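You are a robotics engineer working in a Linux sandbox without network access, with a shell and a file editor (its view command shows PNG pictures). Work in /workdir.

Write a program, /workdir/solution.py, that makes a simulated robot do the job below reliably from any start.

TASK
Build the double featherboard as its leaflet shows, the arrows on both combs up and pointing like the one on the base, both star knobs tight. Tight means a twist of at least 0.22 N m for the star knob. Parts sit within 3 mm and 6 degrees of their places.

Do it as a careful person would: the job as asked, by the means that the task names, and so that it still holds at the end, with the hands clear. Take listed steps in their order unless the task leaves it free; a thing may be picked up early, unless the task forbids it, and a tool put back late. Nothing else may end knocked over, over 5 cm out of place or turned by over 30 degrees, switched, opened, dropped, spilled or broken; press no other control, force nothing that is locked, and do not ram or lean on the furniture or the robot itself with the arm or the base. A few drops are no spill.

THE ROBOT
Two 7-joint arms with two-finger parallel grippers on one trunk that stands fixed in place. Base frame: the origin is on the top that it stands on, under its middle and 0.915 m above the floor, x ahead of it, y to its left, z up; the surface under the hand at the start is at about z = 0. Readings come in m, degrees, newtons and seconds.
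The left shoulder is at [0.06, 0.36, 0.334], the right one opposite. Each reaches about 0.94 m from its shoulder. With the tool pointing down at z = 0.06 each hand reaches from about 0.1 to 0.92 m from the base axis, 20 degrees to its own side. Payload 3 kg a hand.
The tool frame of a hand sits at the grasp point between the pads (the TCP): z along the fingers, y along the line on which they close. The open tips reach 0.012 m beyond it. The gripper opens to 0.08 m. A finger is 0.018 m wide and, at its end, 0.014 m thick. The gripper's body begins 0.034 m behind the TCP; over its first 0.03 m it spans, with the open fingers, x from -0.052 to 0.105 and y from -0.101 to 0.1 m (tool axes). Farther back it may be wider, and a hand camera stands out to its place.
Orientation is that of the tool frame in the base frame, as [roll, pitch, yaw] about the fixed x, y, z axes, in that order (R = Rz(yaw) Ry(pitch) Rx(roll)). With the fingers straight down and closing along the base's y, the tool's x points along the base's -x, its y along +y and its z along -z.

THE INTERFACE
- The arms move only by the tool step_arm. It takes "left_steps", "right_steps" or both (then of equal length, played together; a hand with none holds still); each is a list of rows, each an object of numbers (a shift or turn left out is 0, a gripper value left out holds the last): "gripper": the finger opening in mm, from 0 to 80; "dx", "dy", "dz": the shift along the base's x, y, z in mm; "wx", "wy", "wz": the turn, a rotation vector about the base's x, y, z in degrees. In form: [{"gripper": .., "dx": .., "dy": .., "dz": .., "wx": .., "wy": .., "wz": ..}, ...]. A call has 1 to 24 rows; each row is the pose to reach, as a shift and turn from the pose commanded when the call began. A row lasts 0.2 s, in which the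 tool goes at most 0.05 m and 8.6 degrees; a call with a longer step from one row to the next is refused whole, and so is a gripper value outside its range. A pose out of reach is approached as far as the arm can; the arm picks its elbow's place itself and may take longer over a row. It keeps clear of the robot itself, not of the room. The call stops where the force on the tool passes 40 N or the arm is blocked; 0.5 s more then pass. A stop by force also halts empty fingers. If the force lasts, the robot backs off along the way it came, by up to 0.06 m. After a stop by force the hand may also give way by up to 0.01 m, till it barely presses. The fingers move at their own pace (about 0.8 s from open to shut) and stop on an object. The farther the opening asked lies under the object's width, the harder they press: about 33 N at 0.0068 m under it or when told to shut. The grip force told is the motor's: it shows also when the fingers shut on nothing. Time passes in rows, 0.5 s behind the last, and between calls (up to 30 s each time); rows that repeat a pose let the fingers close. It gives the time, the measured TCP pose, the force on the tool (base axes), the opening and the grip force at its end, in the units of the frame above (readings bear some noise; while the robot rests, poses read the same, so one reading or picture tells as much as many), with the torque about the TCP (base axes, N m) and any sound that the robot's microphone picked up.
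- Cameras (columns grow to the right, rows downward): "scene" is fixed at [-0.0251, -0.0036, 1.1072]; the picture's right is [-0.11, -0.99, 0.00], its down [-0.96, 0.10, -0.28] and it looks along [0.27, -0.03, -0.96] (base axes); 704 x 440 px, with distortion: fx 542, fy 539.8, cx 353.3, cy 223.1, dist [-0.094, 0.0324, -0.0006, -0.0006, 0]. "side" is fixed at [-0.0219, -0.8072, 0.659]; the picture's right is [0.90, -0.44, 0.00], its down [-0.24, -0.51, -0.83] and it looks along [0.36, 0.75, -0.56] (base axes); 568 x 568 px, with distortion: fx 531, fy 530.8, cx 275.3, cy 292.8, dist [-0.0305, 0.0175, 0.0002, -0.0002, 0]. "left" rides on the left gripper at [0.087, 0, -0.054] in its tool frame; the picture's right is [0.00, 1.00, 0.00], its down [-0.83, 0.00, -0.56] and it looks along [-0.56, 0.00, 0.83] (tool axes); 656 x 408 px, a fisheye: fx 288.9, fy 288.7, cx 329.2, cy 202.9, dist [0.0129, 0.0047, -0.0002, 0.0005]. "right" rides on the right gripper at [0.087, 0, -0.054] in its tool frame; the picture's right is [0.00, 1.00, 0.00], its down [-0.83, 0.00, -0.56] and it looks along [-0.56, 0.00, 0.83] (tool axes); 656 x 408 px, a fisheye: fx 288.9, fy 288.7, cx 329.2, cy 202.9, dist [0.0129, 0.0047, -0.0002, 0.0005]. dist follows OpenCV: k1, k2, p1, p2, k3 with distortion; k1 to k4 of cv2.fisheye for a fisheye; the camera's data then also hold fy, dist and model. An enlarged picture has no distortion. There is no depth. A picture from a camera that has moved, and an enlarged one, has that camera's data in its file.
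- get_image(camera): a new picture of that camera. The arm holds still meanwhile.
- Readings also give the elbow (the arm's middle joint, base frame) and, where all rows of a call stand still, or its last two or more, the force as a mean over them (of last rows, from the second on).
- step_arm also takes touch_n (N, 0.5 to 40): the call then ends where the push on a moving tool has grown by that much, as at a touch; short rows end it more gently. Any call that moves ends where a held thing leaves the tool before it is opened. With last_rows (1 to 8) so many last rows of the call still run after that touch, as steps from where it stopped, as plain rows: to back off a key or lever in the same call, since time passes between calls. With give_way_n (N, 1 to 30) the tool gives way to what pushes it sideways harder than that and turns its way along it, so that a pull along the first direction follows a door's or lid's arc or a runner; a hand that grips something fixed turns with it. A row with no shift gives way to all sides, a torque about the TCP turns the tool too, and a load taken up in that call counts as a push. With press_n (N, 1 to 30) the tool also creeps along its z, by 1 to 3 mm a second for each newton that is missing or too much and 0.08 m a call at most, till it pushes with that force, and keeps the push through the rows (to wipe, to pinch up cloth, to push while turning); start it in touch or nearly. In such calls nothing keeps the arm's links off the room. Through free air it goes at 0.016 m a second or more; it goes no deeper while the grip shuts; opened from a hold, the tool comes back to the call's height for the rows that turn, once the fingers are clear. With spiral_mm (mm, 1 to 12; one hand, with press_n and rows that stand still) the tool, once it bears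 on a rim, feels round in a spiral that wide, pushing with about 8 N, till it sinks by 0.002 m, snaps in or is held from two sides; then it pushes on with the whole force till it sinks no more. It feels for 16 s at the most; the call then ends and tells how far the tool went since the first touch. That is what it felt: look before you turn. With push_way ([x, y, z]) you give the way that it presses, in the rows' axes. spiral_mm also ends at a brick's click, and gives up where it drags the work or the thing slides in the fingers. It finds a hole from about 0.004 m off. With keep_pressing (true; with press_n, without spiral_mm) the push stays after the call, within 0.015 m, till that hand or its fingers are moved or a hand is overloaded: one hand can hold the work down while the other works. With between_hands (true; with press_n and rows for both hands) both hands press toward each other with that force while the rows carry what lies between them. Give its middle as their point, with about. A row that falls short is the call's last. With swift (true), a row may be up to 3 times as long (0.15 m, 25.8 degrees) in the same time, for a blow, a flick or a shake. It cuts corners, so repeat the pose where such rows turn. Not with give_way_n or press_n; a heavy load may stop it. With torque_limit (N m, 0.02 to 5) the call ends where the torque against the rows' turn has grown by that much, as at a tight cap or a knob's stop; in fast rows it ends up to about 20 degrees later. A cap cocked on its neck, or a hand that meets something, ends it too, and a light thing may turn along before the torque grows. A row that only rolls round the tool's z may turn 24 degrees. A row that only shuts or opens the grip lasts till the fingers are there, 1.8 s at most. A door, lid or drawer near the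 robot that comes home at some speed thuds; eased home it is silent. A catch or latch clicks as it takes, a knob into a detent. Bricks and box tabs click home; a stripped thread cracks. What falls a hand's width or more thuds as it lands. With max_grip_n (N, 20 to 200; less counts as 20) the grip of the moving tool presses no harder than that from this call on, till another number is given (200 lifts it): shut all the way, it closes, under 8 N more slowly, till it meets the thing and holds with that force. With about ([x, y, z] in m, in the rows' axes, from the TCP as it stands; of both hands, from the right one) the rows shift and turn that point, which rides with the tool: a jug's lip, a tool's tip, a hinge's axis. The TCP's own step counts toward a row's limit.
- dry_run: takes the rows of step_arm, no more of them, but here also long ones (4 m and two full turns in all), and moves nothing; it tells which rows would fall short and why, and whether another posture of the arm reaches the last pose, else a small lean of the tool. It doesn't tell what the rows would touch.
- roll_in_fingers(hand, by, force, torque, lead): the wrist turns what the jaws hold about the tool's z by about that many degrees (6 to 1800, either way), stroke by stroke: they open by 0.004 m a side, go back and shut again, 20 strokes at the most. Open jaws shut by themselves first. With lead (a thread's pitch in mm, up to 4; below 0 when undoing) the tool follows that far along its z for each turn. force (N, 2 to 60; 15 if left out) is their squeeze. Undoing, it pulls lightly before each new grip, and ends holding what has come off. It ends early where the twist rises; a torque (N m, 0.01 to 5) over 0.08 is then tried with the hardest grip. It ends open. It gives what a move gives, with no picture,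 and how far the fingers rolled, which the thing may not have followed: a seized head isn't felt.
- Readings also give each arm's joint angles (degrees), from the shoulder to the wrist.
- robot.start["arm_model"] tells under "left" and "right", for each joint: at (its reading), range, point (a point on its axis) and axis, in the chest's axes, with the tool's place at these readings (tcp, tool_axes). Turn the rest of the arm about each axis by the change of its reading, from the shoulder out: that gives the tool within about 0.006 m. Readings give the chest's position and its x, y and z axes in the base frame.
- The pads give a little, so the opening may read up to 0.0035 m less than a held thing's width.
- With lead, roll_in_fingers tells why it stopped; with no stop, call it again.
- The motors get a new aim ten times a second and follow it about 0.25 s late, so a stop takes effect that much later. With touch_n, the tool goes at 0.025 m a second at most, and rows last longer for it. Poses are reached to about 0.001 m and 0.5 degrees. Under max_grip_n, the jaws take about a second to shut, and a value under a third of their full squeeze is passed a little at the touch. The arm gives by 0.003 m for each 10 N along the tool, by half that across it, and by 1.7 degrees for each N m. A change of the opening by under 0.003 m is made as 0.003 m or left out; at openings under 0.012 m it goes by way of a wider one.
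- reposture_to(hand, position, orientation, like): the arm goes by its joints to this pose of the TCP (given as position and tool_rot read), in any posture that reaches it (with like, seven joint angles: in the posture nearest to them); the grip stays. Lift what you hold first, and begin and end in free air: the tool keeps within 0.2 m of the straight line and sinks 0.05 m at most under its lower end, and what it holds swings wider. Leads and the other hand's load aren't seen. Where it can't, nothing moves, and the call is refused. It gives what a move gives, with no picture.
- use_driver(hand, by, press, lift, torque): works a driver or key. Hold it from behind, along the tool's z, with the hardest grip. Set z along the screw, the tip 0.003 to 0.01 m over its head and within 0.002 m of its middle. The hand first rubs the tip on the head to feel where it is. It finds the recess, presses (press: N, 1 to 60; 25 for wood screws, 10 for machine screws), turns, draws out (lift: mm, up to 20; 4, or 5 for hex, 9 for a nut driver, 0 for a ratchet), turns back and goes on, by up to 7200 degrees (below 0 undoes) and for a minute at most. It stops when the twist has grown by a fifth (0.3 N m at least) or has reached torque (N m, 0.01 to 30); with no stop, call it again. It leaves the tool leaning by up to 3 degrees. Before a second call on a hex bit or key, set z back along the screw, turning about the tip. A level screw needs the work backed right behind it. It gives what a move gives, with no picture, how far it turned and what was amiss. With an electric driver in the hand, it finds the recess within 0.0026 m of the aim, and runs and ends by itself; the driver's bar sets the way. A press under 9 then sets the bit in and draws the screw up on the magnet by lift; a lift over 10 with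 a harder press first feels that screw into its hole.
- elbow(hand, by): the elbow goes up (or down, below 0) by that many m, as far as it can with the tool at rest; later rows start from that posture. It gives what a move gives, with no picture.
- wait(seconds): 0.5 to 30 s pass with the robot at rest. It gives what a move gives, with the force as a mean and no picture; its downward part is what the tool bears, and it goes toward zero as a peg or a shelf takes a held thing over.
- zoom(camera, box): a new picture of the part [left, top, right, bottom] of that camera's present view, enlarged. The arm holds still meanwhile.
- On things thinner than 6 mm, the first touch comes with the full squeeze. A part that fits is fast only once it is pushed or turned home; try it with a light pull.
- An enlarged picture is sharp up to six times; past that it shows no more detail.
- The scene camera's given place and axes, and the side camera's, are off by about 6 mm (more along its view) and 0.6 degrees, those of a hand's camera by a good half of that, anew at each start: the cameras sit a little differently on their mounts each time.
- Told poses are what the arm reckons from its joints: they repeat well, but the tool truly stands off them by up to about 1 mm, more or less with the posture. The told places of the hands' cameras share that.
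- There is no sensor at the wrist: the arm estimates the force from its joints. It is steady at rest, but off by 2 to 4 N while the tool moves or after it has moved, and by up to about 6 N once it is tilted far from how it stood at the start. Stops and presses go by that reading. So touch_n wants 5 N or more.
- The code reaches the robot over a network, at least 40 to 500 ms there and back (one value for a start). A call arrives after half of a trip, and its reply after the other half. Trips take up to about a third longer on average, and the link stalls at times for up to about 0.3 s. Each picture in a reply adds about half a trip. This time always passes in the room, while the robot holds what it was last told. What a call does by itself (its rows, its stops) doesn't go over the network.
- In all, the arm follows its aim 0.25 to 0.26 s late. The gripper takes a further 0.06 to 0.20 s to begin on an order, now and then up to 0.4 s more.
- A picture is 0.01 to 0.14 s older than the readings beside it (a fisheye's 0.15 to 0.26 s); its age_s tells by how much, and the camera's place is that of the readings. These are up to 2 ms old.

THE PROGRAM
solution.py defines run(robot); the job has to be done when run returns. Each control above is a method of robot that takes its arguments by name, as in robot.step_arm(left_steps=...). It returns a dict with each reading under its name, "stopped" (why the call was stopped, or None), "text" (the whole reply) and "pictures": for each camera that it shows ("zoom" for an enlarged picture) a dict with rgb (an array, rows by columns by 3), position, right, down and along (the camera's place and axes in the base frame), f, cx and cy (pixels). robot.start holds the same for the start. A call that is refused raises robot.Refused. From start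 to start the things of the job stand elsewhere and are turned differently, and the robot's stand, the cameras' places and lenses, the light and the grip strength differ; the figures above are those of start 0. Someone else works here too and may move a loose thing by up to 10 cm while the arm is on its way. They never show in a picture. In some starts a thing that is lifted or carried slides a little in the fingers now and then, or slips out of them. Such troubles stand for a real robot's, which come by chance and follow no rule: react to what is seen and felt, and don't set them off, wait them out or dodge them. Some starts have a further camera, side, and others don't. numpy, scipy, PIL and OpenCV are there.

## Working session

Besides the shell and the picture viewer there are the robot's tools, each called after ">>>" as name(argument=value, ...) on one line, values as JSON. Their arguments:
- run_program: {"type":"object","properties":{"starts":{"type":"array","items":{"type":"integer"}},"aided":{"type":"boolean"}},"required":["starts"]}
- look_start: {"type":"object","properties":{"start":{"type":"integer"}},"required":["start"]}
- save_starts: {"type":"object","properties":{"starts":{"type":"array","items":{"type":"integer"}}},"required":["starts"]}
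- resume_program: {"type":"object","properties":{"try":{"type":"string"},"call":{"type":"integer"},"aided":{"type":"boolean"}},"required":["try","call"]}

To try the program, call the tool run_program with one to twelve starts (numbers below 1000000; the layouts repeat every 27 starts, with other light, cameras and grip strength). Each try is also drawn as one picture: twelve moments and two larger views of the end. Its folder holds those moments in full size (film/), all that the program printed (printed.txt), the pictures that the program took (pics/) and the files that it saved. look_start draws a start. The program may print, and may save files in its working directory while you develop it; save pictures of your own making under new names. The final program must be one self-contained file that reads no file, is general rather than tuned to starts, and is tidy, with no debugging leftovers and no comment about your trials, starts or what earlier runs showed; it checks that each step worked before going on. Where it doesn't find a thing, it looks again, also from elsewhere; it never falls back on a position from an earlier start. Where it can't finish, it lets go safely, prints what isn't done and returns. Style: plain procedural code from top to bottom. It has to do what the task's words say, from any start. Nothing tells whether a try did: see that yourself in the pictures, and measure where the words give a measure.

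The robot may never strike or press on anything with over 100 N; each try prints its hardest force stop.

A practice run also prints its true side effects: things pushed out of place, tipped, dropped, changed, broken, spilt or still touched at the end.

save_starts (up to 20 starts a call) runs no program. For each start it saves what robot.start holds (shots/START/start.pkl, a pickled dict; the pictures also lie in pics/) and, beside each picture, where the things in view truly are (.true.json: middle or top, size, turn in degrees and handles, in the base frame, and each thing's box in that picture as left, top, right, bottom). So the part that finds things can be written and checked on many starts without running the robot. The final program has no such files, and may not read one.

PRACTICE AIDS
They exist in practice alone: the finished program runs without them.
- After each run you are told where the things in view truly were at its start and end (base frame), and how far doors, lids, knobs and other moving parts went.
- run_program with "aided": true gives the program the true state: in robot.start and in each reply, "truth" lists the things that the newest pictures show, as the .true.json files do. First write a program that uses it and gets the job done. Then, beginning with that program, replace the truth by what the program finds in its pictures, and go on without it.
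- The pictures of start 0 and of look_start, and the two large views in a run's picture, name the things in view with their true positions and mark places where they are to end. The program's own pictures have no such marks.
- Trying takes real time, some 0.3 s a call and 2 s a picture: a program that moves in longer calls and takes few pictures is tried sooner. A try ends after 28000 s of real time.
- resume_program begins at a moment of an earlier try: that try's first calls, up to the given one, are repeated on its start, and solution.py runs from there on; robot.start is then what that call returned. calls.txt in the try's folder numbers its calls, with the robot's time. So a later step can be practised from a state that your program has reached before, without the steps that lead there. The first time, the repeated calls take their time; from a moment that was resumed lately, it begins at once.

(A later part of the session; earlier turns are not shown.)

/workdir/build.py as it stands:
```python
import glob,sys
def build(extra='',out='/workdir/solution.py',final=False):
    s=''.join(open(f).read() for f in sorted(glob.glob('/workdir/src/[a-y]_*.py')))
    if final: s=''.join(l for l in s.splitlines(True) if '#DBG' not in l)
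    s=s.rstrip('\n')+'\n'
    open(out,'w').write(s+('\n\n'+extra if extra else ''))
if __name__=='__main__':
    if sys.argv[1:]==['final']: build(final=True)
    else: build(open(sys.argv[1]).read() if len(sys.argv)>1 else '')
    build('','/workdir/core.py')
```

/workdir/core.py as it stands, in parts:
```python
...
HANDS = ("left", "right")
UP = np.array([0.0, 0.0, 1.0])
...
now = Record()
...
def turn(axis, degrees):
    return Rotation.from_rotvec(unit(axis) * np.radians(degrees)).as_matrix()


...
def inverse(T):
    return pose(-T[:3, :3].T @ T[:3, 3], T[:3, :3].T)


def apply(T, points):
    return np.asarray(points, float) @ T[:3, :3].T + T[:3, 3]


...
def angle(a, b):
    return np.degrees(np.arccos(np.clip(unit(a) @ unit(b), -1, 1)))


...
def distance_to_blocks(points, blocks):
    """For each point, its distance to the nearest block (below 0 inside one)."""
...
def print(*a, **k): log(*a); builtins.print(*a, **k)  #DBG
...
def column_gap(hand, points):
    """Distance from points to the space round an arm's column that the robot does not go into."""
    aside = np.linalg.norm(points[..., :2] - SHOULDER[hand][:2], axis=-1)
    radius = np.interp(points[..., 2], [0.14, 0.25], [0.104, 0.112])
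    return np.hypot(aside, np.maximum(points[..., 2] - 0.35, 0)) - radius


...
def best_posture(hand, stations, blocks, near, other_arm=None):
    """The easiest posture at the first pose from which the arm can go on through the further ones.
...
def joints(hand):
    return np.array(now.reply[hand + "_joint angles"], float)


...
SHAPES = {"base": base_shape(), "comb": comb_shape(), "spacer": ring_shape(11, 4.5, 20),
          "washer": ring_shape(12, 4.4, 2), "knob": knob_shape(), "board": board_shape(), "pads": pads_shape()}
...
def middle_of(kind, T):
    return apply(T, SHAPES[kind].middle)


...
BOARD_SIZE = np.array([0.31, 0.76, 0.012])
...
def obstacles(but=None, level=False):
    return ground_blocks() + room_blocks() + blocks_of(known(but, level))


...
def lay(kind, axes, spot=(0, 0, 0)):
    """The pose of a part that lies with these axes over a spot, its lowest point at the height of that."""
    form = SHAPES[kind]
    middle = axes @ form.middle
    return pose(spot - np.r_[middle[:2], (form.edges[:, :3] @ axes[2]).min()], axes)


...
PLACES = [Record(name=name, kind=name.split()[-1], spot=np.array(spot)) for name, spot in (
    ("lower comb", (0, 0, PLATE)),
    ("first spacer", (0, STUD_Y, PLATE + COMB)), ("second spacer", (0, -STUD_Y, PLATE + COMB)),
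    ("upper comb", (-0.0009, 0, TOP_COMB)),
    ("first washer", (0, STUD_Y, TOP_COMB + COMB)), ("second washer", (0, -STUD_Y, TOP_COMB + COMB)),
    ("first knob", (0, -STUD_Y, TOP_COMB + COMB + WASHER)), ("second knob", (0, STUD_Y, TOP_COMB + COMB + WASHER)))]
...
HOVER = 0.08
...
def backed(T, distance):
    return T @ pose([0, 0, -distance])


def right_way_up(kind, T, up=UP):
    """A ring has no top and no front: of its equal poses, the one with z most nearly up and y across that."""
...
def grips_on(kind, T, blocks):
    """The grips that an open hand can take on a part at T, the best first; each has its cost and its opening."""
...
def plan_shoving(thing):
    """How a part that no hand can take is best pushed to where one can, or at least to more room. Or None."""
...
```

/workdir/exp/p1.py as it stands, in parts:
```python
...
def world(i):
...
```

```bash
cd /workdir; cat src/j_fit.py
```

```text
# ---------------------------------------------------------------- fitting parts on the base

PITCH = 0.00125
TIGHT = 0.22
KNOB_OPENING, KNOB_HOVER = 0.054, 0.065


def locate_base(hand):
    """Measures anew where the base stands. Tells whether the hand's camera shows it about where it was."""
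    B, base = base_pose(), lying("base")[0]
    view = view_of(hand, apply(B, [-0.02, 0, 0.035]), 0.11)
    in_hands = [Record(kind=grip.kind, T=tool(holder) @ grip.T) for holder, grip in now.held.items() if grip]
    others = known(but=base) + in_hands
    for yaw in (0, -10, 10):
        merit, T = fit_large(view, "base", B @ pose(axes=turn(UP, yaw)), others)
        dbg('base', hand, f'{merit:.2f}', 'at', T[:3, 3], 'moved', 1000 * (T[:3, 3] - B[:3, 3]), 'yaw', round(heading(T[:3, 0]), 1)); draw(view, [('base', T, others)], 'base')  #DBG
        if merit > FAIR["base"]:
            base.T = T
            return True
    return False


def sittings(place):
    """The poses in which a part may sit at its place. A comb that is not yet clamped droops on its feathers' side."""
    if place.kind == "knob":
        return [pose(place.spot + z * UP, turn(UP, spin)) for z in (0, 0.004, 0.008) for spin in range(0, 60, 12)]
    pivot = np.array([0.011, 0, TOP_COMB] if place.spot[2] >= TOP_COMB else [0.014, 0, PLATE])
    return [pose(pivot, turn([0, 1, 0], droop)) @ pose(place.spot - pivot) for droop in (0, 6, 12, 17)]


def look_at_place(hand, place):
    """The best support, and the pose on the base, for the part at a place; and all other parts that are known."""
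    B, kind = base_pose(), place.kind
    guesses = [B @ T for T in sittings(place)]
    middle = middle_of(kind, guesses[0])
    others = [thing for thing in known() if thing.kind != kind or apart(middle_of(kind, thing.T), middle) > 0.014]
    view = view_of(hand, middle, SHAPES[kind].radius + 0.015)
    guesses += [slide_match(view, kind, T, 0.004, others)[1] for T in guesses if kind == "washer"]
    slack = {"comb": [5, 2, 1, 1, 4, 4], "knob": [0.7, 0.7, 4, 1, 1, 12]}.get(kind, [1.5, 1.5, 1, 3, 3, 1])
    fits = [refine(view, kind, T, slack, B[:3, :3], searches=(12, 8, 5, 3, 2, 2), others=others) for T in guesses]
    merit, T = best_of((support(view, kind, T, others), T) for T in fits)
    draw(view, [(kind, T, others)], 'inspect')  #DBG
    return merit, inverse(B) @ T, others


def inspect(hand, place):
    """Notes the part at a place as fitted if the hand's camera shows it sitting there. Tells whether it does.

    One that is on its stud but sits badly is noted as a loose part, to be taken off again.
    """
    locate_base(hand)
    kind, (merit, T, others) = place.kind, look_at_place(hand, place)
    off, highest = T[:3, 3] - place.spot, 0.011 if kind == "knob" else 0.006
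    sits = merit > FAIR[kind] - 0.1 and np.hypot(*off[:2]) < 0.004 and -0.003 < off[2] < highest
    if kind == "comb":
        sits &= abs(T[0, 3]) < 0.002 and abs(heading(T[:3, 0])) < 3.5
    dbg('inspect', hand, place.name, f'{merit:.2f}', sits, 'off', 1000 * off, 'tilt', round(angle(T[:3, 2], UP), 1), 'yaw', round(heading(T[:3, 0]), 1))  #DBG
    if sits or merit > FAIR[kind]:
        now.things = [thing for thing in now.things if any(thing is kept for kept in others)]
    if sits:
        now.fitted[place.name] = Record(kind=kind, spot=place.spot, T=pose(place.spot) if kind in RINGS else T)
    elif merit > FAIR[kind] and place.name not in now.fitted:
        add_thing(kind, base_pose() @ T, 2.0)
    return sits


def held_on_base(hand):
    """The pose of the part in a hand, in the base's frame."""
    return inverse(base_pose()) @ tool(hand) @ now.held[hand].T


def yaw_of(hand):
    return heading(tool(hand)[:3, 1]) - 90


def windup(hand):
    """How far a hand that points down has to roll back to have the best room for half a turn clockwise."""
    return MIRROR[hand] * (joints(hand)[6] - (JOINT_LOW[6] + JOINT_HIGH[6]) / 2) + 90


def face_base(hand):
    """Rolls a hand that points down till its camera is on the robot's side, where the combs do not hide the base."""
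    roll(hand, windup(hand) + (-yaw_of(hand) - windup(hand) + 260) % 360 - 260)


def thread_on_stud(hand, place, plan):
    """From the viewpoint, brings the part's hole over the stud and lowers it. Tells whether the stud went in."""
    grip = now.held[hand]
    if grip.kind == "knob":
        roll(hand, windup(hand))
    seat = tool_for(grip, place, yaw_of(hand))
    at_tip = shifted(seat, (STUD_TOP - (THREAD_START if grip.kind == "knob" else place.spot[2])) * UP)
    for height in (0.022, 0.005):
        glide(hand, shifted(at_tip, height * UP), stride=0.02 if height > 0.01 else 0.01)
        settle()
    dbg('over the stud', 1000 * (tool(hand)[:3, 3] - at_tip[:3, 3]))  #DBG
    lower(hand, 0.013, touch=7)
    dbg('lowered', 1000 * held_on_base(hand)[:3, 3], now.reply['stopped'])  #DBG
    for feeling in ({}, {}, {"spiral_mm": 3}):
        if held_on_base(hand)[2, 3] > STUD_TOP - 0.003:
            play(hand, [{}] * 3, press_n=8, push_way=[0, 0, -1], **feeling)
            dbg('SPIRAL', feeling, 1000 * held_on_base(hand)[:3, 3], [l for l in now.reply['text'].split('\n') if 'since' in l], now.reply[hand + '_force'])  #DBG
    if held_on_base(hand)[2, 3] > STUD_TOP - 0.003 or grip.kind == "knob":
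        return held_on_base(hand)[2, 3] <= STUD_TOP - 0.003
    goal = place.spot[2] + plan.drop
    for _ in range(3):
        if not lower(hand, held_on_base(hand)[2, 3] - goal - 0.005, touch=10, stride=0.004):
            break
    lower(hand, held_on_base(hand)[2, 3] - goal + 0.002, touch=6, stride=0.001)
    dbg('seated', 1000 * held_on_base(hand)[:3, 3], 'goal', goal, now.reply['stopped'])  #DBG
    return held_on_base(hand)[2, 3] < goal + 0.005


def centre_comb(hand, place, lift):
    """Shifts the comb in the hand along its slots till it sits as the leaflet shows, lifting it that much meanwhile."""
    for _ in range(2):
        locate_base(hand)
        look_at_held(hand)
        B, T = base_pose(), held_on_base(hand)
        off, askew = T[0, 3] - place.spot[0], heading(T[:3, 0])
        dbg('centre', 1000 * T[:3, 3], askew)  #DBG
        if abs(off) < 0.0007 and abs(askew) < 1:
            return
        at = B @ pose(T[:3, 3] - [off, 0, 0], turn(UP, -askew) @ T[:3, :3]) @ inverse(now.held[hand].T)
        rise(hand, tool(hand)[2, 3] + lift)
        slide(hand, shifted(at, lift * UP), stride=0.001, rest=1, touch_n=6)
        lower(hand, 1.5 * lift, touch=6, stride=0.001)


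def stroke(hand, press, degrees=180, **options):
    """Turns the knob in a hand clockwise, following its thread. Tells whether it came to a stop."""
    angles = np.r_[0, 0, np.linspace(0, degrees, 23)[1:]]
    rows = [{"wz": -float(a), "dz": -1000 * (press + PITCH * float(a) / 360)} for a in angles]
    return bool(play(hand, rows, **options))


def fit(hand, place, plan):
    """Puts the part in a hand on its place, lets go and looks at it."""
    grip, now.spot = now.held[hand], base_pose()[:3, 3]
    travel(hand, plan.posture)
    for tried in range(4):
        if not locate_base(hand):
            raise Trouble("the base is not where it was")
        plan = look_at_held(hand) and plan_fitting(hand, grip, place, joints(hand))
        if not plan:
            raise Trouble(f"the {grip.kind} cannot be fitted as it sits in the hand")
        dbg('fitting', hand, 'yaw', plan.yaw, 'drop', plan.drop, 'cost', round(plan.cost))  #DBG
        viewpoint = viewpoint_for(grip, place, tool_for(grip, place, plan.yaw))
        if is_near(hand, viewpoint, joints(hand) if tried else plan.posture):
            glide(hand, viewpoint)
            if thread_on_stud(hand, place, plan):
                break
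            rise(hand, viewpoint[2, 3])
        travel(hand, plan.posture)
    else:
        raise Trouble(f"the {grip.kind} does not go onto the stud")
    if grip.kind == "comb":
        centre_comb(hand, place, lift=0.002)
    if grip.kind == "knob":
        stroke(hand, 0.002, torque_limit=0.6, about=(tool(hand)[:3, :3] @ grip.T[:3, 3]).tolist())
    release(hand, 0.016 if grip.kind == "knob" else 0.012)
    rise(hand, viewpoint[2, 3] + 0.015)
    if grip.kind == "knob":
        face_base(hand)
    if not inspect(hand, place):
        raise Trouble(f"the {place.name} is not seen to sit in its place")


def wring(hand, idle):
    """Turns a knob on in small steps, pressing so that the base stays put.

    Tells whether it prised the fingers apart, which takes more twist than is asked, and whether the twist read high.
    """
    play(hand, [{"dz": -3.0}, {"dz": -6.0}, {"dz": -6.0}])
    twists, openings = [0.0] * 6, [opening(hand)]
    for _ in range(12):
        stopped = play(hand, [{"wz": -1.0}, {"wz": -2.0}, {"wz": -2.0}])
        twists.append(twist(hand) - idle)
        openings.append(opening(hand))
        prised = openings[-1] - min(openings) > 0.0007 and twists[-1] > TIGHT
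        if prised or stopped or np.mean(twists[-4:]) > 3 * TIGHT:
            break
    dbg('wring', prised, (100 * np.array(twists[6:])).round().astype(int), (1e4 * np.array(openings)).round().astype(int), 'idle', round(idle, 2), 'force', now.reply[hand + '_force'], now.reply[hand + '_grasp_force'])  #DBG
    return prised, np.mean(twists[-4:]) > 2 * TIGHT


def hover_over_knob(place):
    """Brings the best hand over a knob that is on its stud and looks at that. Returns the hand."""
    now.spot = base_pose()[:3, 3]
    above = pose(apply(base_pose(), place.spot + KNOB_HOVER * UP), tool_axes(0))
    stations = [above, shifted(above, -0.045 * UP)]
    options = [(best_posture(hand, stations, obstacles(), joints(hand)), hand) for hand in HANDS]
    # A tightly folded arm does not hold the tool steady while it rolls.
    options = [(found[0] + 15 * max(0, found[1][3] - 152), hand, found[1]) for found, hand in options if found]
    if not options:
        raise Trouble(f"no hand reaches the {place.name}")
    _, hand, posture = cheapest_first(options)[0]
    travel(hand, posture)
    set_grip(hand, KNOB_OPENING)
    if not inspect(hand, place):
        raise Trouble(f"the {place.name} is not seen on its stud")
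    return hand


def take_knob(hand, T, back, force):
    """Rolls the hand back by about that angle and shuts it on two flats of the knob at T. Returns the idle twist."""
    flats = heading(T[:3, 0])
    roll(hand, back + (flats - yaw_of(hand) - back + 30) % 60 - 30)
    at = pose(T[:3, 3] + 0.021 * UP, tool_axes(yaw_of(hand) + (flats - yaw_of(hand) + 30) % 60 - 30))
    if tool(hand)[2, 3] > at[2, 3] + 0.025:
        glide(hand, shifted(at, 0.02 * UP))
    if not feel_toward(hand, at):
        raise Trouble("the fingers do not get round the knob")
    idle = twist(hand)
    set_grip(hand, 0, force)
    if not 0.032 < opening(hand) < 0.042:
        raise Trouble("the fingers got no hold of the knob")
    return idle


def leave_knob(hand, place):
    set_grip(hand, KNOB_OPENING)
    rise(hand, apply(base_pose(), place.spot)[2] + KNOB_HOVER)


def screw_down(hand, place):
    """Turns a knob, grip by grip, till it comes to a stop, and then wrings it. Returns what the wringing tells."""
    T, idle, wrung = base_pose() @ now.fitted[place.name].T, [0.0], 0
    is_snug = place.name in now.tight
    while True:
        idle.append(take_knob(hand, T, windup(hand), force=20))
        start, to_go = yaw_of(hand), (inverse(base_pose()) @ T)[2, 3] - place.spot[2]
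        if is_snug:
            prised, reads_high = wring(hand, np.mean(idle))
            is_snug, wrung = False, wrung + 1
            if prised or reads_high or wrung == 2:
                return prised, reads_high
        else:
            is_snug = stroke(hand, 0.005, torque_limit=0.65 if to_go > 0.0015 else 0.35) or to_go < -0.0012
            is_snug = is_snug or (start - yaw_of(hand) + 90) % 360 < 180
            dbg('stroke', hand, round(start), round(yaw_of(hand)), 'snug', is_snug, 'to go', round(1000 * to_go, 1), 'opening', opening(hand), 'twist', twist(hand), now.reply[hand + '_force'])  #DBG
        sunk = PITCH * ((start - yaw_of(hand) + 90) % 360 - 90) / 360
        T = pose(T[:3, 3] - sunk * UP, turn(UP, yaw_of(hand)))
        set_grip(hand, KNOB_OPENING)


def tighten(place):
    """Screws a knob that sits on its stud down, and notes it as tight if it proves so.

    It does if it prises the fingers apart, or if it turns the base along while that is pressed onto the board.
    """
    hand = hover_over_knob(place)
    before = base_pose()
    try:
        prised, reads_high = screw_down(hand, place)
    finally:
        leave_knob(hand, place)
    face_base(hand)
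    now.tight.discard(place.name)
    if not inspect(hand, place):
        raise Trouble(f"the {place.name} is not seen on its stud")
    is_down = now.fitted[place.name].T[2, 3] < place.spot[2] + 0.002
    if is_down and (prised or reads_high and turn_between(before, base_pose()) > 3):
        now.tight.add(place.name)
        merit, T, _ = look_at_place(hand, UPPER_COMB)
        now.comb_off = np.linalg.norm(T[:2, 3]) if merit > FAIR["comb"] else now.comb_off
        dbg('watch', f'{merit:.2f}', 1000 * (T[:3, 3] - [0, 0, TOP_COMB]), 'tilt', round(angle(T[:3, 2], UP), 1), 'yaw', round(heading(T[:3, 0]), 1))  #DBG


def ease(place):
    """Undoes a knob by a third of a turn."""
    hand = hover_over_knob(place)
    now.tight.discard(place.name)
    try:
        take_knob(hand, base_pose() @ now.fitted[place.name].T, windup(hand) - 150, force=200)
        stroke(hand, 0.007, degrees=-120)
    finally:
        leave_knob(hand, place)
    face_base(hand)
    locate_base(hand)


def true_up(knob):
    """Eases the knob that holds the upper comb and centres that again, for it may creep as it is drawn down level."""
    ease(knob)
    comb = now.fitted.pop(UPPER_COMB.name)
    comb.T = pose(comb.spot)
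    try:
        plan = plan_picking(Record(kind="comb", T=base_pose() @ comb.T), UPPER_COMB)
    finally:
        now.fitted[UPPER_COMB.name] = comb
    travel(plan.hand, plan.posture)
    if not locate_base(plan.hand):
        raise Trouble("the base is not where it was")
    grasp(plan.hand, plan.grip, base_pose() @ comb.T @ inverse(plan.grip.T))
    try:
        centre_comb(plan.hand, UPPER_COMB, lift=0)
    finally:
        if now.held[plan.hand]:
            release(plan.hand, 0.018)
    glide(plan.hand, backed(tool(plan.hand), HOVER))
```

```bash
cd /workdir; grep -n "" runs/046_start192/log.txt | sed -n '/682\] watch/,$p' | cut -c1-260 | head -30; ls runs/046_start192 | tail -30; ls runs/046_start192/film
```

```text
127:[682] watch 0.68 [ 1.1  0.8 -0.3] tilt 0.3 yaw -1.1
128:[682] plan right knob plan_setting_down lean 22 yaw -90 cost 141 459
129:[695] hover right knob 0.48 then 0.48 colour True at [ 0.2671 -0.3695  0.0181] moved [1.  1.6 0.4] tilt 89
130:[707] grasp right knob True opening 0.0 off [-0.9 -0.2 -0.3]
131:At the second knob: the right hand got no proper hold of a knob
132:[723] scan right [ 0.2661 -0.3711  0.012 ] [('base', [238, 50, 28], 0, 0.64), ('knob', [200, -424, 18], 89, 0.51)]
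133:At the second knob: the knob can neither be taken nor pushed clear
134:[739] scan right [ 0.2005 -0.4236  0.012 ] [('base', [238, 50, 28], 0, 0.64), ('knob', [201, -424, 18], 91, 0.54)]
135:At the second knob: the knob can neither be taken nor pushed clear
136:[739] scan right [ 0.2006 -0.4236  0.012 ] [('base', [238, 50, 28], 0, 0.64), ('knob', [201, -424, 18], 91, 0.53)]
137:At the second knob: the knob can neither be taken nor pushed clear
138:[739] scan right [ 0.2006 -0.4236  0.012 ] [('base', [238, 50, 28], 0, 0.64), ('knob', [201, -424, 18], 91, 0.54)]
139:At the second knob: the knob can neither be taken nor pushed clear
140:[739] scan right [ 0.2006 -0.4236  0.012 ] [('base', [238, 50, 28], 0, 0.64), ('knob', [201, -424, 18], 91, 0.57)]
141:At the second knob: the knob can neither be taken nor pushed clear
142:[739] scan right [ 0.2006 -0.4236  0.012 ] [('base', [238, 50, 28], 0, 0.64), ('knob', [201, -424, 18], 90, 0.52)]
143:At the second knob: the knob can neither be taken nor pushed clear
144:[739] scan right [ 0.2006 -0.4236  0.012 ] [('base', [238, 50, 28], 0, 0.64), ('knob', [201, -424, 18], 90, 0.53)]
145:At the second knob: the knob can neither be taken nor pushed clear
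146:[739] scan right [ 0.2006 -0.4236  0.012 ] [('base', [238, 50, 28], 0, 0.64), ('knob', [201, -424, 18], 91, 0.51)]
147:At the second knob: the knob can neither be taken nor pushed clear
148:[739] scan right [ 0.2006 -0.4236  0.012 ] [('base', [238, 50, 28], 0, 0.64), ('knob', [201, -424, 18], 91, 0.54)]
149:At the second knob: the knob can neither be taken nor pushed clear
150:[739] scan right [ 0.2006 -0.4236  0.012 ] [('base', [238, 50, 28], 0, 0.64), ('knob', [201, -424, 18], 90, 0.53)]
151:At the second knob: the knob can neither be taken nor pushed clear
152:[739] scan right [ 0.2006 -0.4236  0.012 ] [('base', [238, 50, 28], 0, 0.64), ('knob', [201, -424, 18], 91, 0.54)]
153:At the second knob: the knob can neither be taken nor pushed clear
154:[739] scan right [ 0.2006 -0.4236  0.012 ] [('base', [238, 50, 28], 0, 0.64), ('knob', [201, -424, 18], 90, 0.52)]
155:At the second knob: the knob can neither be taken nor pushed clear
156:[739] scan right [ 0.2006 -0.4236  0.012 ] [('base', [238, 50, 28], 0, 0.64), ('knob', [201, -424, 18], 91, 0.54)]
v043_423_base.jpg
v043_423_base.pkl
v044_423_held.jpg
v044_423_held.pkl
v045_440_base.jpg
v045_440_base.pkl
v046_440_inspect.jpg
v046_440_inspect.pkl
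v047_446_hover.jpg
v047_446_hover.pkl
v048_465_base.jpg
v048_465_base.pkl
v049_465_held.jpg
v049_465_held.pkl
v050_490_base.jpg
v050_490_base.pkl
v051_490_inspect.jpg
v051_490_inspect.pkl
v052_500_base.jpg
v052_500_base.pkl
v053_500_inspect.jpg
v053_500_inspect.pkl
v054_682_base.jpg
v054_682_base.pkl
v055_682_inspect.jpg
v055_682_inspect.pkl
v056_682_inspect.jpg
v056_682_inspect.pkl
v057_695_hover.jpg
v057_695_hover.pkl
00_0s.png
01_35s.png
02_69s.png
03_95s.png
04_145s.png
05_211s.png
06_293s.png
07_405s.png
08_557s.png
09_655s.png
10_767s.png
11_852s.png
```

View /workdir/runs/046_start192/film/11_852s.png

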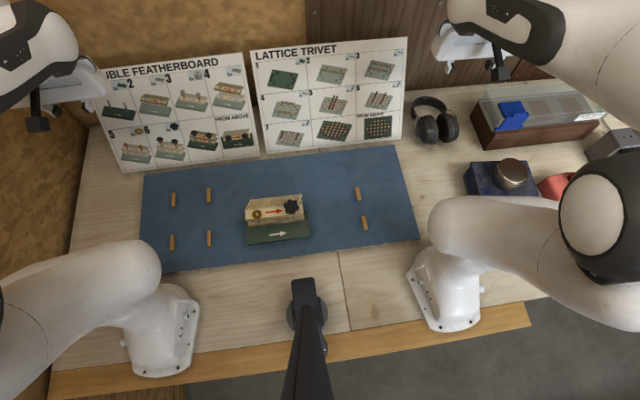

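```bash
cd /workdir; cat exp/p1.sh; ls exp; cat exp/p1.py 2>/dev/null | head -70; ls shots | tr '\n' ' '; cat src/c_shapes.py
```

```text
export OMP_NUM_THREADS=1 OPENBLAS_NUM_THREADS=1
python3 p1.py 0 > p1a.txt & python3 p1.py 1 > p1b.txt; wait
cat p1a.txt p1b.txt | sort -n | python3 -c "
import sys,re
for l in sys.stdin:
    h,*r=l.strip().split(' ',2); parts=r[1].split(' | ')
    s=' | '.join(re.sub(r' [\d.]+s$','',p) for p in parts if 'FAIL' in p or not re.match(r'.:.f l(\d|10|11) g\d\d? c(-?\d\d?|[123]\d\d) ',p) and not re.match(r'c:.h l\d+ g\d\d? ',p))
    if s: print(h,r[0],s)"
_x.py
b1.py
b2.py
b3.py
b4.py
bd.py
bd2.py
c1.py
c2.py
c3.py
collect1.py
combstat.py
common.py
drops.py
drops2.py
e1.py
fake.py
fing.py
fing2.py
fing3.py
fing4.py
fing5.py
g1.py
h1.py
h1a.txt
h1b.txt
h2.py
h3.py
k1.py
k2.py
k2.txt
k3.py
k4.py
k5.py
ld.py
log.txt
lv.py
o1.py
o2.py
o2a.txt
o2b.txt
p1.py
p1.sh
p1a.txt
p1a_old.txt
p1b.txt
p1b_old.txt
p2.py
phys1.py
phys2.py
phys2lib.py
q1.py
q2.py
q3.py
q4.py
q5.py
q6.py
q7.py
res186.py
rows.pkl
rows0.pkl
rows1.pkl
s1.py
s2.py
s3.py
s4.py
s5.py
s6.py
s7.py
s7.txt
sub.py
sv.py
t1.py
t128.py
t2.py
tidy1.py
trueup.py
w1.py
w2.py
import sys; sys.path.insert(0,'/workdir')
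from core import *
import core
from lib import *
import time
np.set_printoptions(precision=3,suppress=True,linewidth=160)
def world(i):
    st=load_start(i); now.reply=st; now.random=np.random.default_rng(0); now.held=dict.fromkeys(HANDS); now.fitted={}; now.misses=[]; now.failed_grasps=[]; now.things=[]; now.seat={h:pose([0.087,0,-0.054]) for h in HANDS}
    b=true_board(i); now.board=pose([b[0],b[1],0]); add_thing('base',pose([b[0]-0.05,b[1],0.012]),1)
    add_thing('comb',pose([b[0]-0.075-0.0145,b[1]+0.234,0.02]),1); add_thing('comb',pose([b[0]+0.055+0.0145,b[1]+0.234,0.034],turn([0,1,0],180)),1)
    for p in true_parts(i):
        k=p['kind']
        if k in SMALL:
            t=p['tilt'] if p['tilt']>8 else 0
            if t in (0,180): R=turn(UP,p['yaw']+90)@turn([0,1,0],t)
            else: R=turn(UP,p['yaw']+(0 if k=='spacer' else KY))@turn([0,1,0],t)@turn(UP,30)
            z=0.02 if k=='washer' else (0.012 if p['centre'][2]>0.02 else 0)
            add_thing(k,lay(k,R,np.r_[p['centre'][:2],z]),1)
KY=90
if __name__=='__main__':
  for i in range(int(sys.argv[1]),27,2):
    world(i); out=[]; t0=time.time()
    for n,place in enumerate(PLACES):
        for rnd in range(4):
            th=lying(place.kind)[0]; t=time.time()
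            try: pl=plan_picking(th,place)
            except Trouble as e: out.append('FAIL '+str(e)); forget(th); break
            lean=angle(pl.at[:3,2],-UP)
            out.append(f"{place.kind[0]}:{pl.hand[0]}{pl.sequel.__name__[5]} l{lean:.0f} g{pl.grip.cost:.0f} c{pl.cost:.0f} {time.time()-t:.1f}s")
            forget(th)
            if pl.sequel is plan_setting_down:
                for rest in RESTS[th.kind]:
                    sd=plan_setting_down(pl.hand,pl.grip,rest,pl.posture)
                    if sd: break
                R=right_way_up(th.kind,sd.T)[:3,:3]
                if rest==0: R=upright(R)
                add_thing(th.kind,lay(th.kind,R,np.r_[middle_of(th.kind,sd.T)[:2],0.012]),2)
            else: break
        now.fitted[place.name]=Record(kind=place.kind,spot=place.spot,T=pose(place.spot))
    print(i,round(time.time()-t0),' | '.join(out),flush=True)
0 1 10 11 12 128 13 14 15 16 17 18 19 2 20 21 22 23 24 25 26 3 4 5 6 7 8 9 
# ---------------------------------------------------------------- the parts
# A shape is a table of edge points: place, direction, the normals of the two faces that meet
# there, and whether the edge is sharp (a smooth one shows only on the outline). Sizes in mm.

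def edge_rows(a, b, normal_1, normal_2, sharp, spacing):
    count = max(1, round(np.linalg.norm(b - a) / spacing))
    places = a + (b - a) * ((np.arange(count) + 0.5) / count)[:, None]
    return np.c_[places / 1000, np.tile(np.r_[unit(b - a), normal_1, normal_2, sharp], (count, 1))]


def loft(rings, spacing, sharp_rings=None):
    """Edges of a solid given by anticlockwise polygons (z, corners), from the bottom up."""
    rings = [np.c_[corners, np.full(len(corners), z)] for z, corners in rings]
    sides = [unit(np.cross(np.roll(low, -1, 0) - low, high - low)) for low, high in zip(rings, rings[1:])]
    faces = [np.tile(-UP, (len(rings[0]), 1))] + sides + [np.tile(UP, (len(rings[0]), 1))]
    rows = []
    for k, ring in enumerate(rings):
        for i in range(len(ring)):
            sharp = sharp_rings is None or k in sharp_rings
            rows.append(edge_rows(ring[i], ring[(i + 1) % len(ring)], faces[k][i], faces[k + 1][i], sharp, spacing))
            if k < len(sides):
                corner = sides[k][i - 1] @ sides[k][i] < 0.6
                rows.append(edge_rows(ring[i], rings[k + 1][i], sides[k][i - 1], sides[k][i], corner, spacing))
    return np.vstack(rows)


def marking(corners, z, facing, spacing):
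    """Edges of a figure on a flat face: a printed arrow, or the rim of a hole."""
    ring = np.c_[corners, np.full(len(corners), z)]
    pairs = zip(ring, np.roll(ring, -1, 0))
    return np.vstack([edge_rows(a, b, facing * UP, facing * UP, True, spacing) for a, b in pairs])


def circle(radius, count=48, lobes=0.0, y=0.0):
    a = 2 * np.pi * np.arange(count) / count
    return (radius + lobes * np.cos(6 * a))[:, None] * np.c_[np.cos(a), np.sin(a)] + [0, y]


def rectangle(x0, x1, y0, y1):
    return np.array([[x0, y0], [x1, y0], [x1, y1], [x0, y1]], float)


def arrow(x, length, head=17.5, width=7.0, shaft=2.0):
    tail, neck = length / 2, head - length / 2
    corners = [[-shaft, tail], [-shaft, neck], [-width, neck], [0, -tail], [width, neck], [shaft, neck], [shaft, tail]]
    return np.array(corners) + [x, 0]


def mm_block(x0, x1, y0, y1, z0, z1):
    low, high = np.array([x0, y0, z0]) / 1000, np.array([x1, y1, z1]) / 1000
    return block((low + high) / 2, high - low)


def shape(edges, middle, slabs=(), rounds=(), blocks=None, balls=()):
    """Slabs and rounds (y, radius, lobes, z0, z1) hide edges; the arms avoid the blocks; balls cover it when held."""
    edges, middle = np.vstack(edges), np.array(middle) / 1000
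    return Record(edges=edges, middle=middle, radius=np.linalg.norm(edges[:, :3] - middle, axis=1).max(),
                  slabs=slabs, rounds=np.array(rounds, float) / 1000, blocks=blocks or slabs,
                  balls=np.array(balls, float) / 1000)


# In m: where the studs stand and end, and how thick the parts are.
STUD_Y, STUD_TOP = 0.045, 0.079
PLATE, COMB, SPACER, WASHER = 0.016, 0.014, 0.020, 0.002
BASE_ARROW = marking(arrow(-43.1, 46.3, 17.7, 7.15, 2.05), 16, 1, 1.5)


def base_shape():
    """Its origin lies on the board midway between the studs; its arrow points along -y."""
    edges = [loft([(0, rectangle(-60, 14, -84.3, 84.3)), (15, rectangle(-60, 14, -84.3, 84.3)),
                   (16, rectangle(-59, 13, -83.3, 83.3))], 3, sharp_rings=[]), BASE_ARROW]
    edges += [loft([(16, circle(3.95, 24, y=y)), (76.9, circle(3.95, 24, y=y)), (78.8, circle(2.5, 24, y=y))], 2, [])
              for y in (-45, 45)]
    plate = mm_block(-60, 14, -84.3, 84.3, 0, 16)
    return shape(edges, [-23, 0, 16], [plate], [[y, 4, 0, 0, 78] for y in (-45, 45)],
                 [plate] + [mm_block(-4, 4, y - 4, y + 4, 0, 79) for y in (-45, 45)])


def comb_shape():
    """Its origin lies on the plain face midway between the slots; feathers along +x, arrow along -y."""
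    outline = np.array([[-13.5, -75], [13.5, -75], [13.5, -61.5], [42.5, -76.5], [42.5, 60], [13.5, 75], [-13.5, 75]])
    edges = [loft([(0, outline), (14, outline)], 3)]
    edges += [marking(rectangle(-8, 8, y - 4.6, y + 4.6), z, facing, 1.5)
              for y in (-45, 45) for z, facing in ((0, -1), (14, 1))]
    edges.append(marking(arrow(0.4, 46.2), 14, 1, 1.5))
    balls = [[x, y, 7, 9] for x in (-5, 14.5, 34) for y in np.linspace(-68, 68, 7)]
    return shape(edges, [14.5, 0, 7], [mm_block(-13.5, 13.5, -75, 75, 0, 14), mm_block(13.5, 42.5, -62, 60, 0, 14)],
                 blocks=[mm_block(-13.5, 42.5, -76.5, 75, 0, 14)], balls=balls)


def ring_shape(radius, bore, height):
    edges = [loft([(0, circle(radius)), (height, circle(radius))], 1.5),
             marking(circle(bore, 24), 0, -1, 1.5), marking(circle(bore, 24), height, 1, 1.5)]
    return shape(edges, [0, 0, height / 2], rounds=[[0, radius, 0, 0, height]],
                 blocks=[mm_block(-radius, radius, -radius, radius, 0, height)], balls=[[0, 0, height / 2, radius]])


def knob_shape():
    """Its origin lies at the mouth of its thread; one lobe points along +x."""
    rim, inset = circle(17.9, 72, 2.15), circle(16.0, 72, 2.1)
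    edges = [loft([(12, inset), (13.2, rim), (21.9, rim), (24, inset)], 1.5, [0, 3]),
             loft([(0, circle(9.6)), (12, circle(9.6))], 1.5, [0]), marking(circle(4.0, 24), 0, -1, 1.5)]
    return shape(edges, [0, 0, 12], rounds=[[0, 9.6, 0, 0, 12], [0, 17.6, 2.15, 13, 23]],
                 blocks=[mm_block(-19, 19, -19, 19, 0, 24)], balls=[[0, 0, 15, 19]])


def board_shape():
    outline = rectangle(-155, 155, -380, 380)
    return shape([loft([(0, outline), (12, outline)], 5)], [0, 0, 12], [mm_block(-155, 155, -380, 380, 0, 12)])


def pads_shape():
    """The edges of the dark finger pads, fully open, as the hand's camera sees them. Its origin is the TCP."""
    lines = np.array([[[8.7, 42, 10.7], [8.7, 48.5, 10.7]], [[8.7, 49.8, 9], [8.7, 49.9, -3]],
                      [[7, 48.7, -4.7], [-6.5, 48.7, -4.7]], [[-8.6, 48, -4.7], [-8.6, 42, -4.7]]])
    facing = unit([1, 0, -1])
    edges = [edge_rows(a * [1, s, 1], b * [1, s, 1], facing, facing, True, 0.6) for a, b in lines for s in (-1, 1)]
    return shape(edges, [0, 0, 0])


SHAPES = {"base": base_shape(), "comb": comb_shape(), "spacer": ring_shape(11, 4.5, 20),
          "washer": ring_shape(12, 4.4, 2), "knob": knob_shape(), "board": board_shape(), "pads": pads_shape()}
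```

```bash
cd /workdir/exp; cat > mc1.py <<'EOF'
from p1 import *
import pickle
# a part moved 6..10 cm in any direction: can it be taken or pushed?
def cases():
    rng=np.random.default_rng(1)
    for i in range(27):
        world(i)
        for n,th in enumerate(now.things):
            if th.kind not in ('knob','spacer','washer'): continue
            for rep in range(4):
                yield i,n,rng.uniform(0,360),rng.uniform(0.05,0.1),rng.uniform(-20,20)
def setup(i,n,a,d,spin):
    world(i); th=now.things[n]; m=middle_of(th.kind,th.T); p=m+d*turn(UP,a)[:,0]
    onb=(np.abs(apply(inverse(now.board),p)[:2])<BOARD_SIZE[:2]/2).all()
    th.T=lay(th.kind,turn(UP,spin)@th.T[:3,:3],np.r_[p[:2],0.012*onb])
    pts=apply(th.T,SHAPES[th.kind].edges[::2,:3])+0.0005*UP
    if distance_to_blocks(pts,obstacles(but=th)).min()<0: return None
    if min(column_gap(h,pts).min() for h in HANDS)<0.0: return None
    return th
if __name__=='__main__':
    res=[]
    for k,c in enumerate(cases()):
        if k%2!=int(sys.argv[1]): continue
        th=setup(*c)
        if th is None: continue
        place=next(p for p in PLACES if p.kind==th.kind); t=time.time()
        # quick test: any grip with a posture
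        T=right_way_up(th.kind,th.T); blocks=obstacles(but=th); ok=False
        for g in grips_on(th.kind,T,blocks):
            at=T@inverse(g.T)
            if any(best_posture(h,[backed(at,HOVER),at],blocks,joints(h)) for h in HANDS): ok=True; break
        r='grip' if ok else ('push' if plan_shoving(th) else 'NONE')
        m=middle_of(th.kind,th.T)
        res.append((c,th.kind,m,r))
        if r!='grip': print(c[:2],np.round(c[2:],2),th.kind,round(angle(th.T[:3,2],UP)),m,apply(inverse(now.board),m),r,f'{time.time()-t:.0f}s',flush=True)
    pickle.dump(res,open(f'mc1_{sys.argv[1]}.pkl','wb')); print(len(res))
EOF
cd /workdir; python3 build.py; cd exp; export OMP_NUM_THREADS=1 OPENBLAS_NUM_THREADS=1; (timeout 560 python3 mc1.py 0 > mc1a.txt & timeout 560 python3 mc1.py 1 > mc1b.txt; wait); cat mc1a.txt mc1b.txt
```

```text
(3, 7) [297.44   0.05 -16.28] knob 90 [ 0.29  -0.417  0.018] [-0.02  -0.467  0.018] push 1s
(24, 5) [206.22   0.09   7.07] washer 0 [ 0.187 -0.276  0.001] [-0.173 -0.276  0.001] NONE 1s
261
(3, 7) [314.8    0.07 -16.72] knob 90 [ 0.316 -0.42   0.018] [ 0.006 -0.47   0.018] push 1s
262
```

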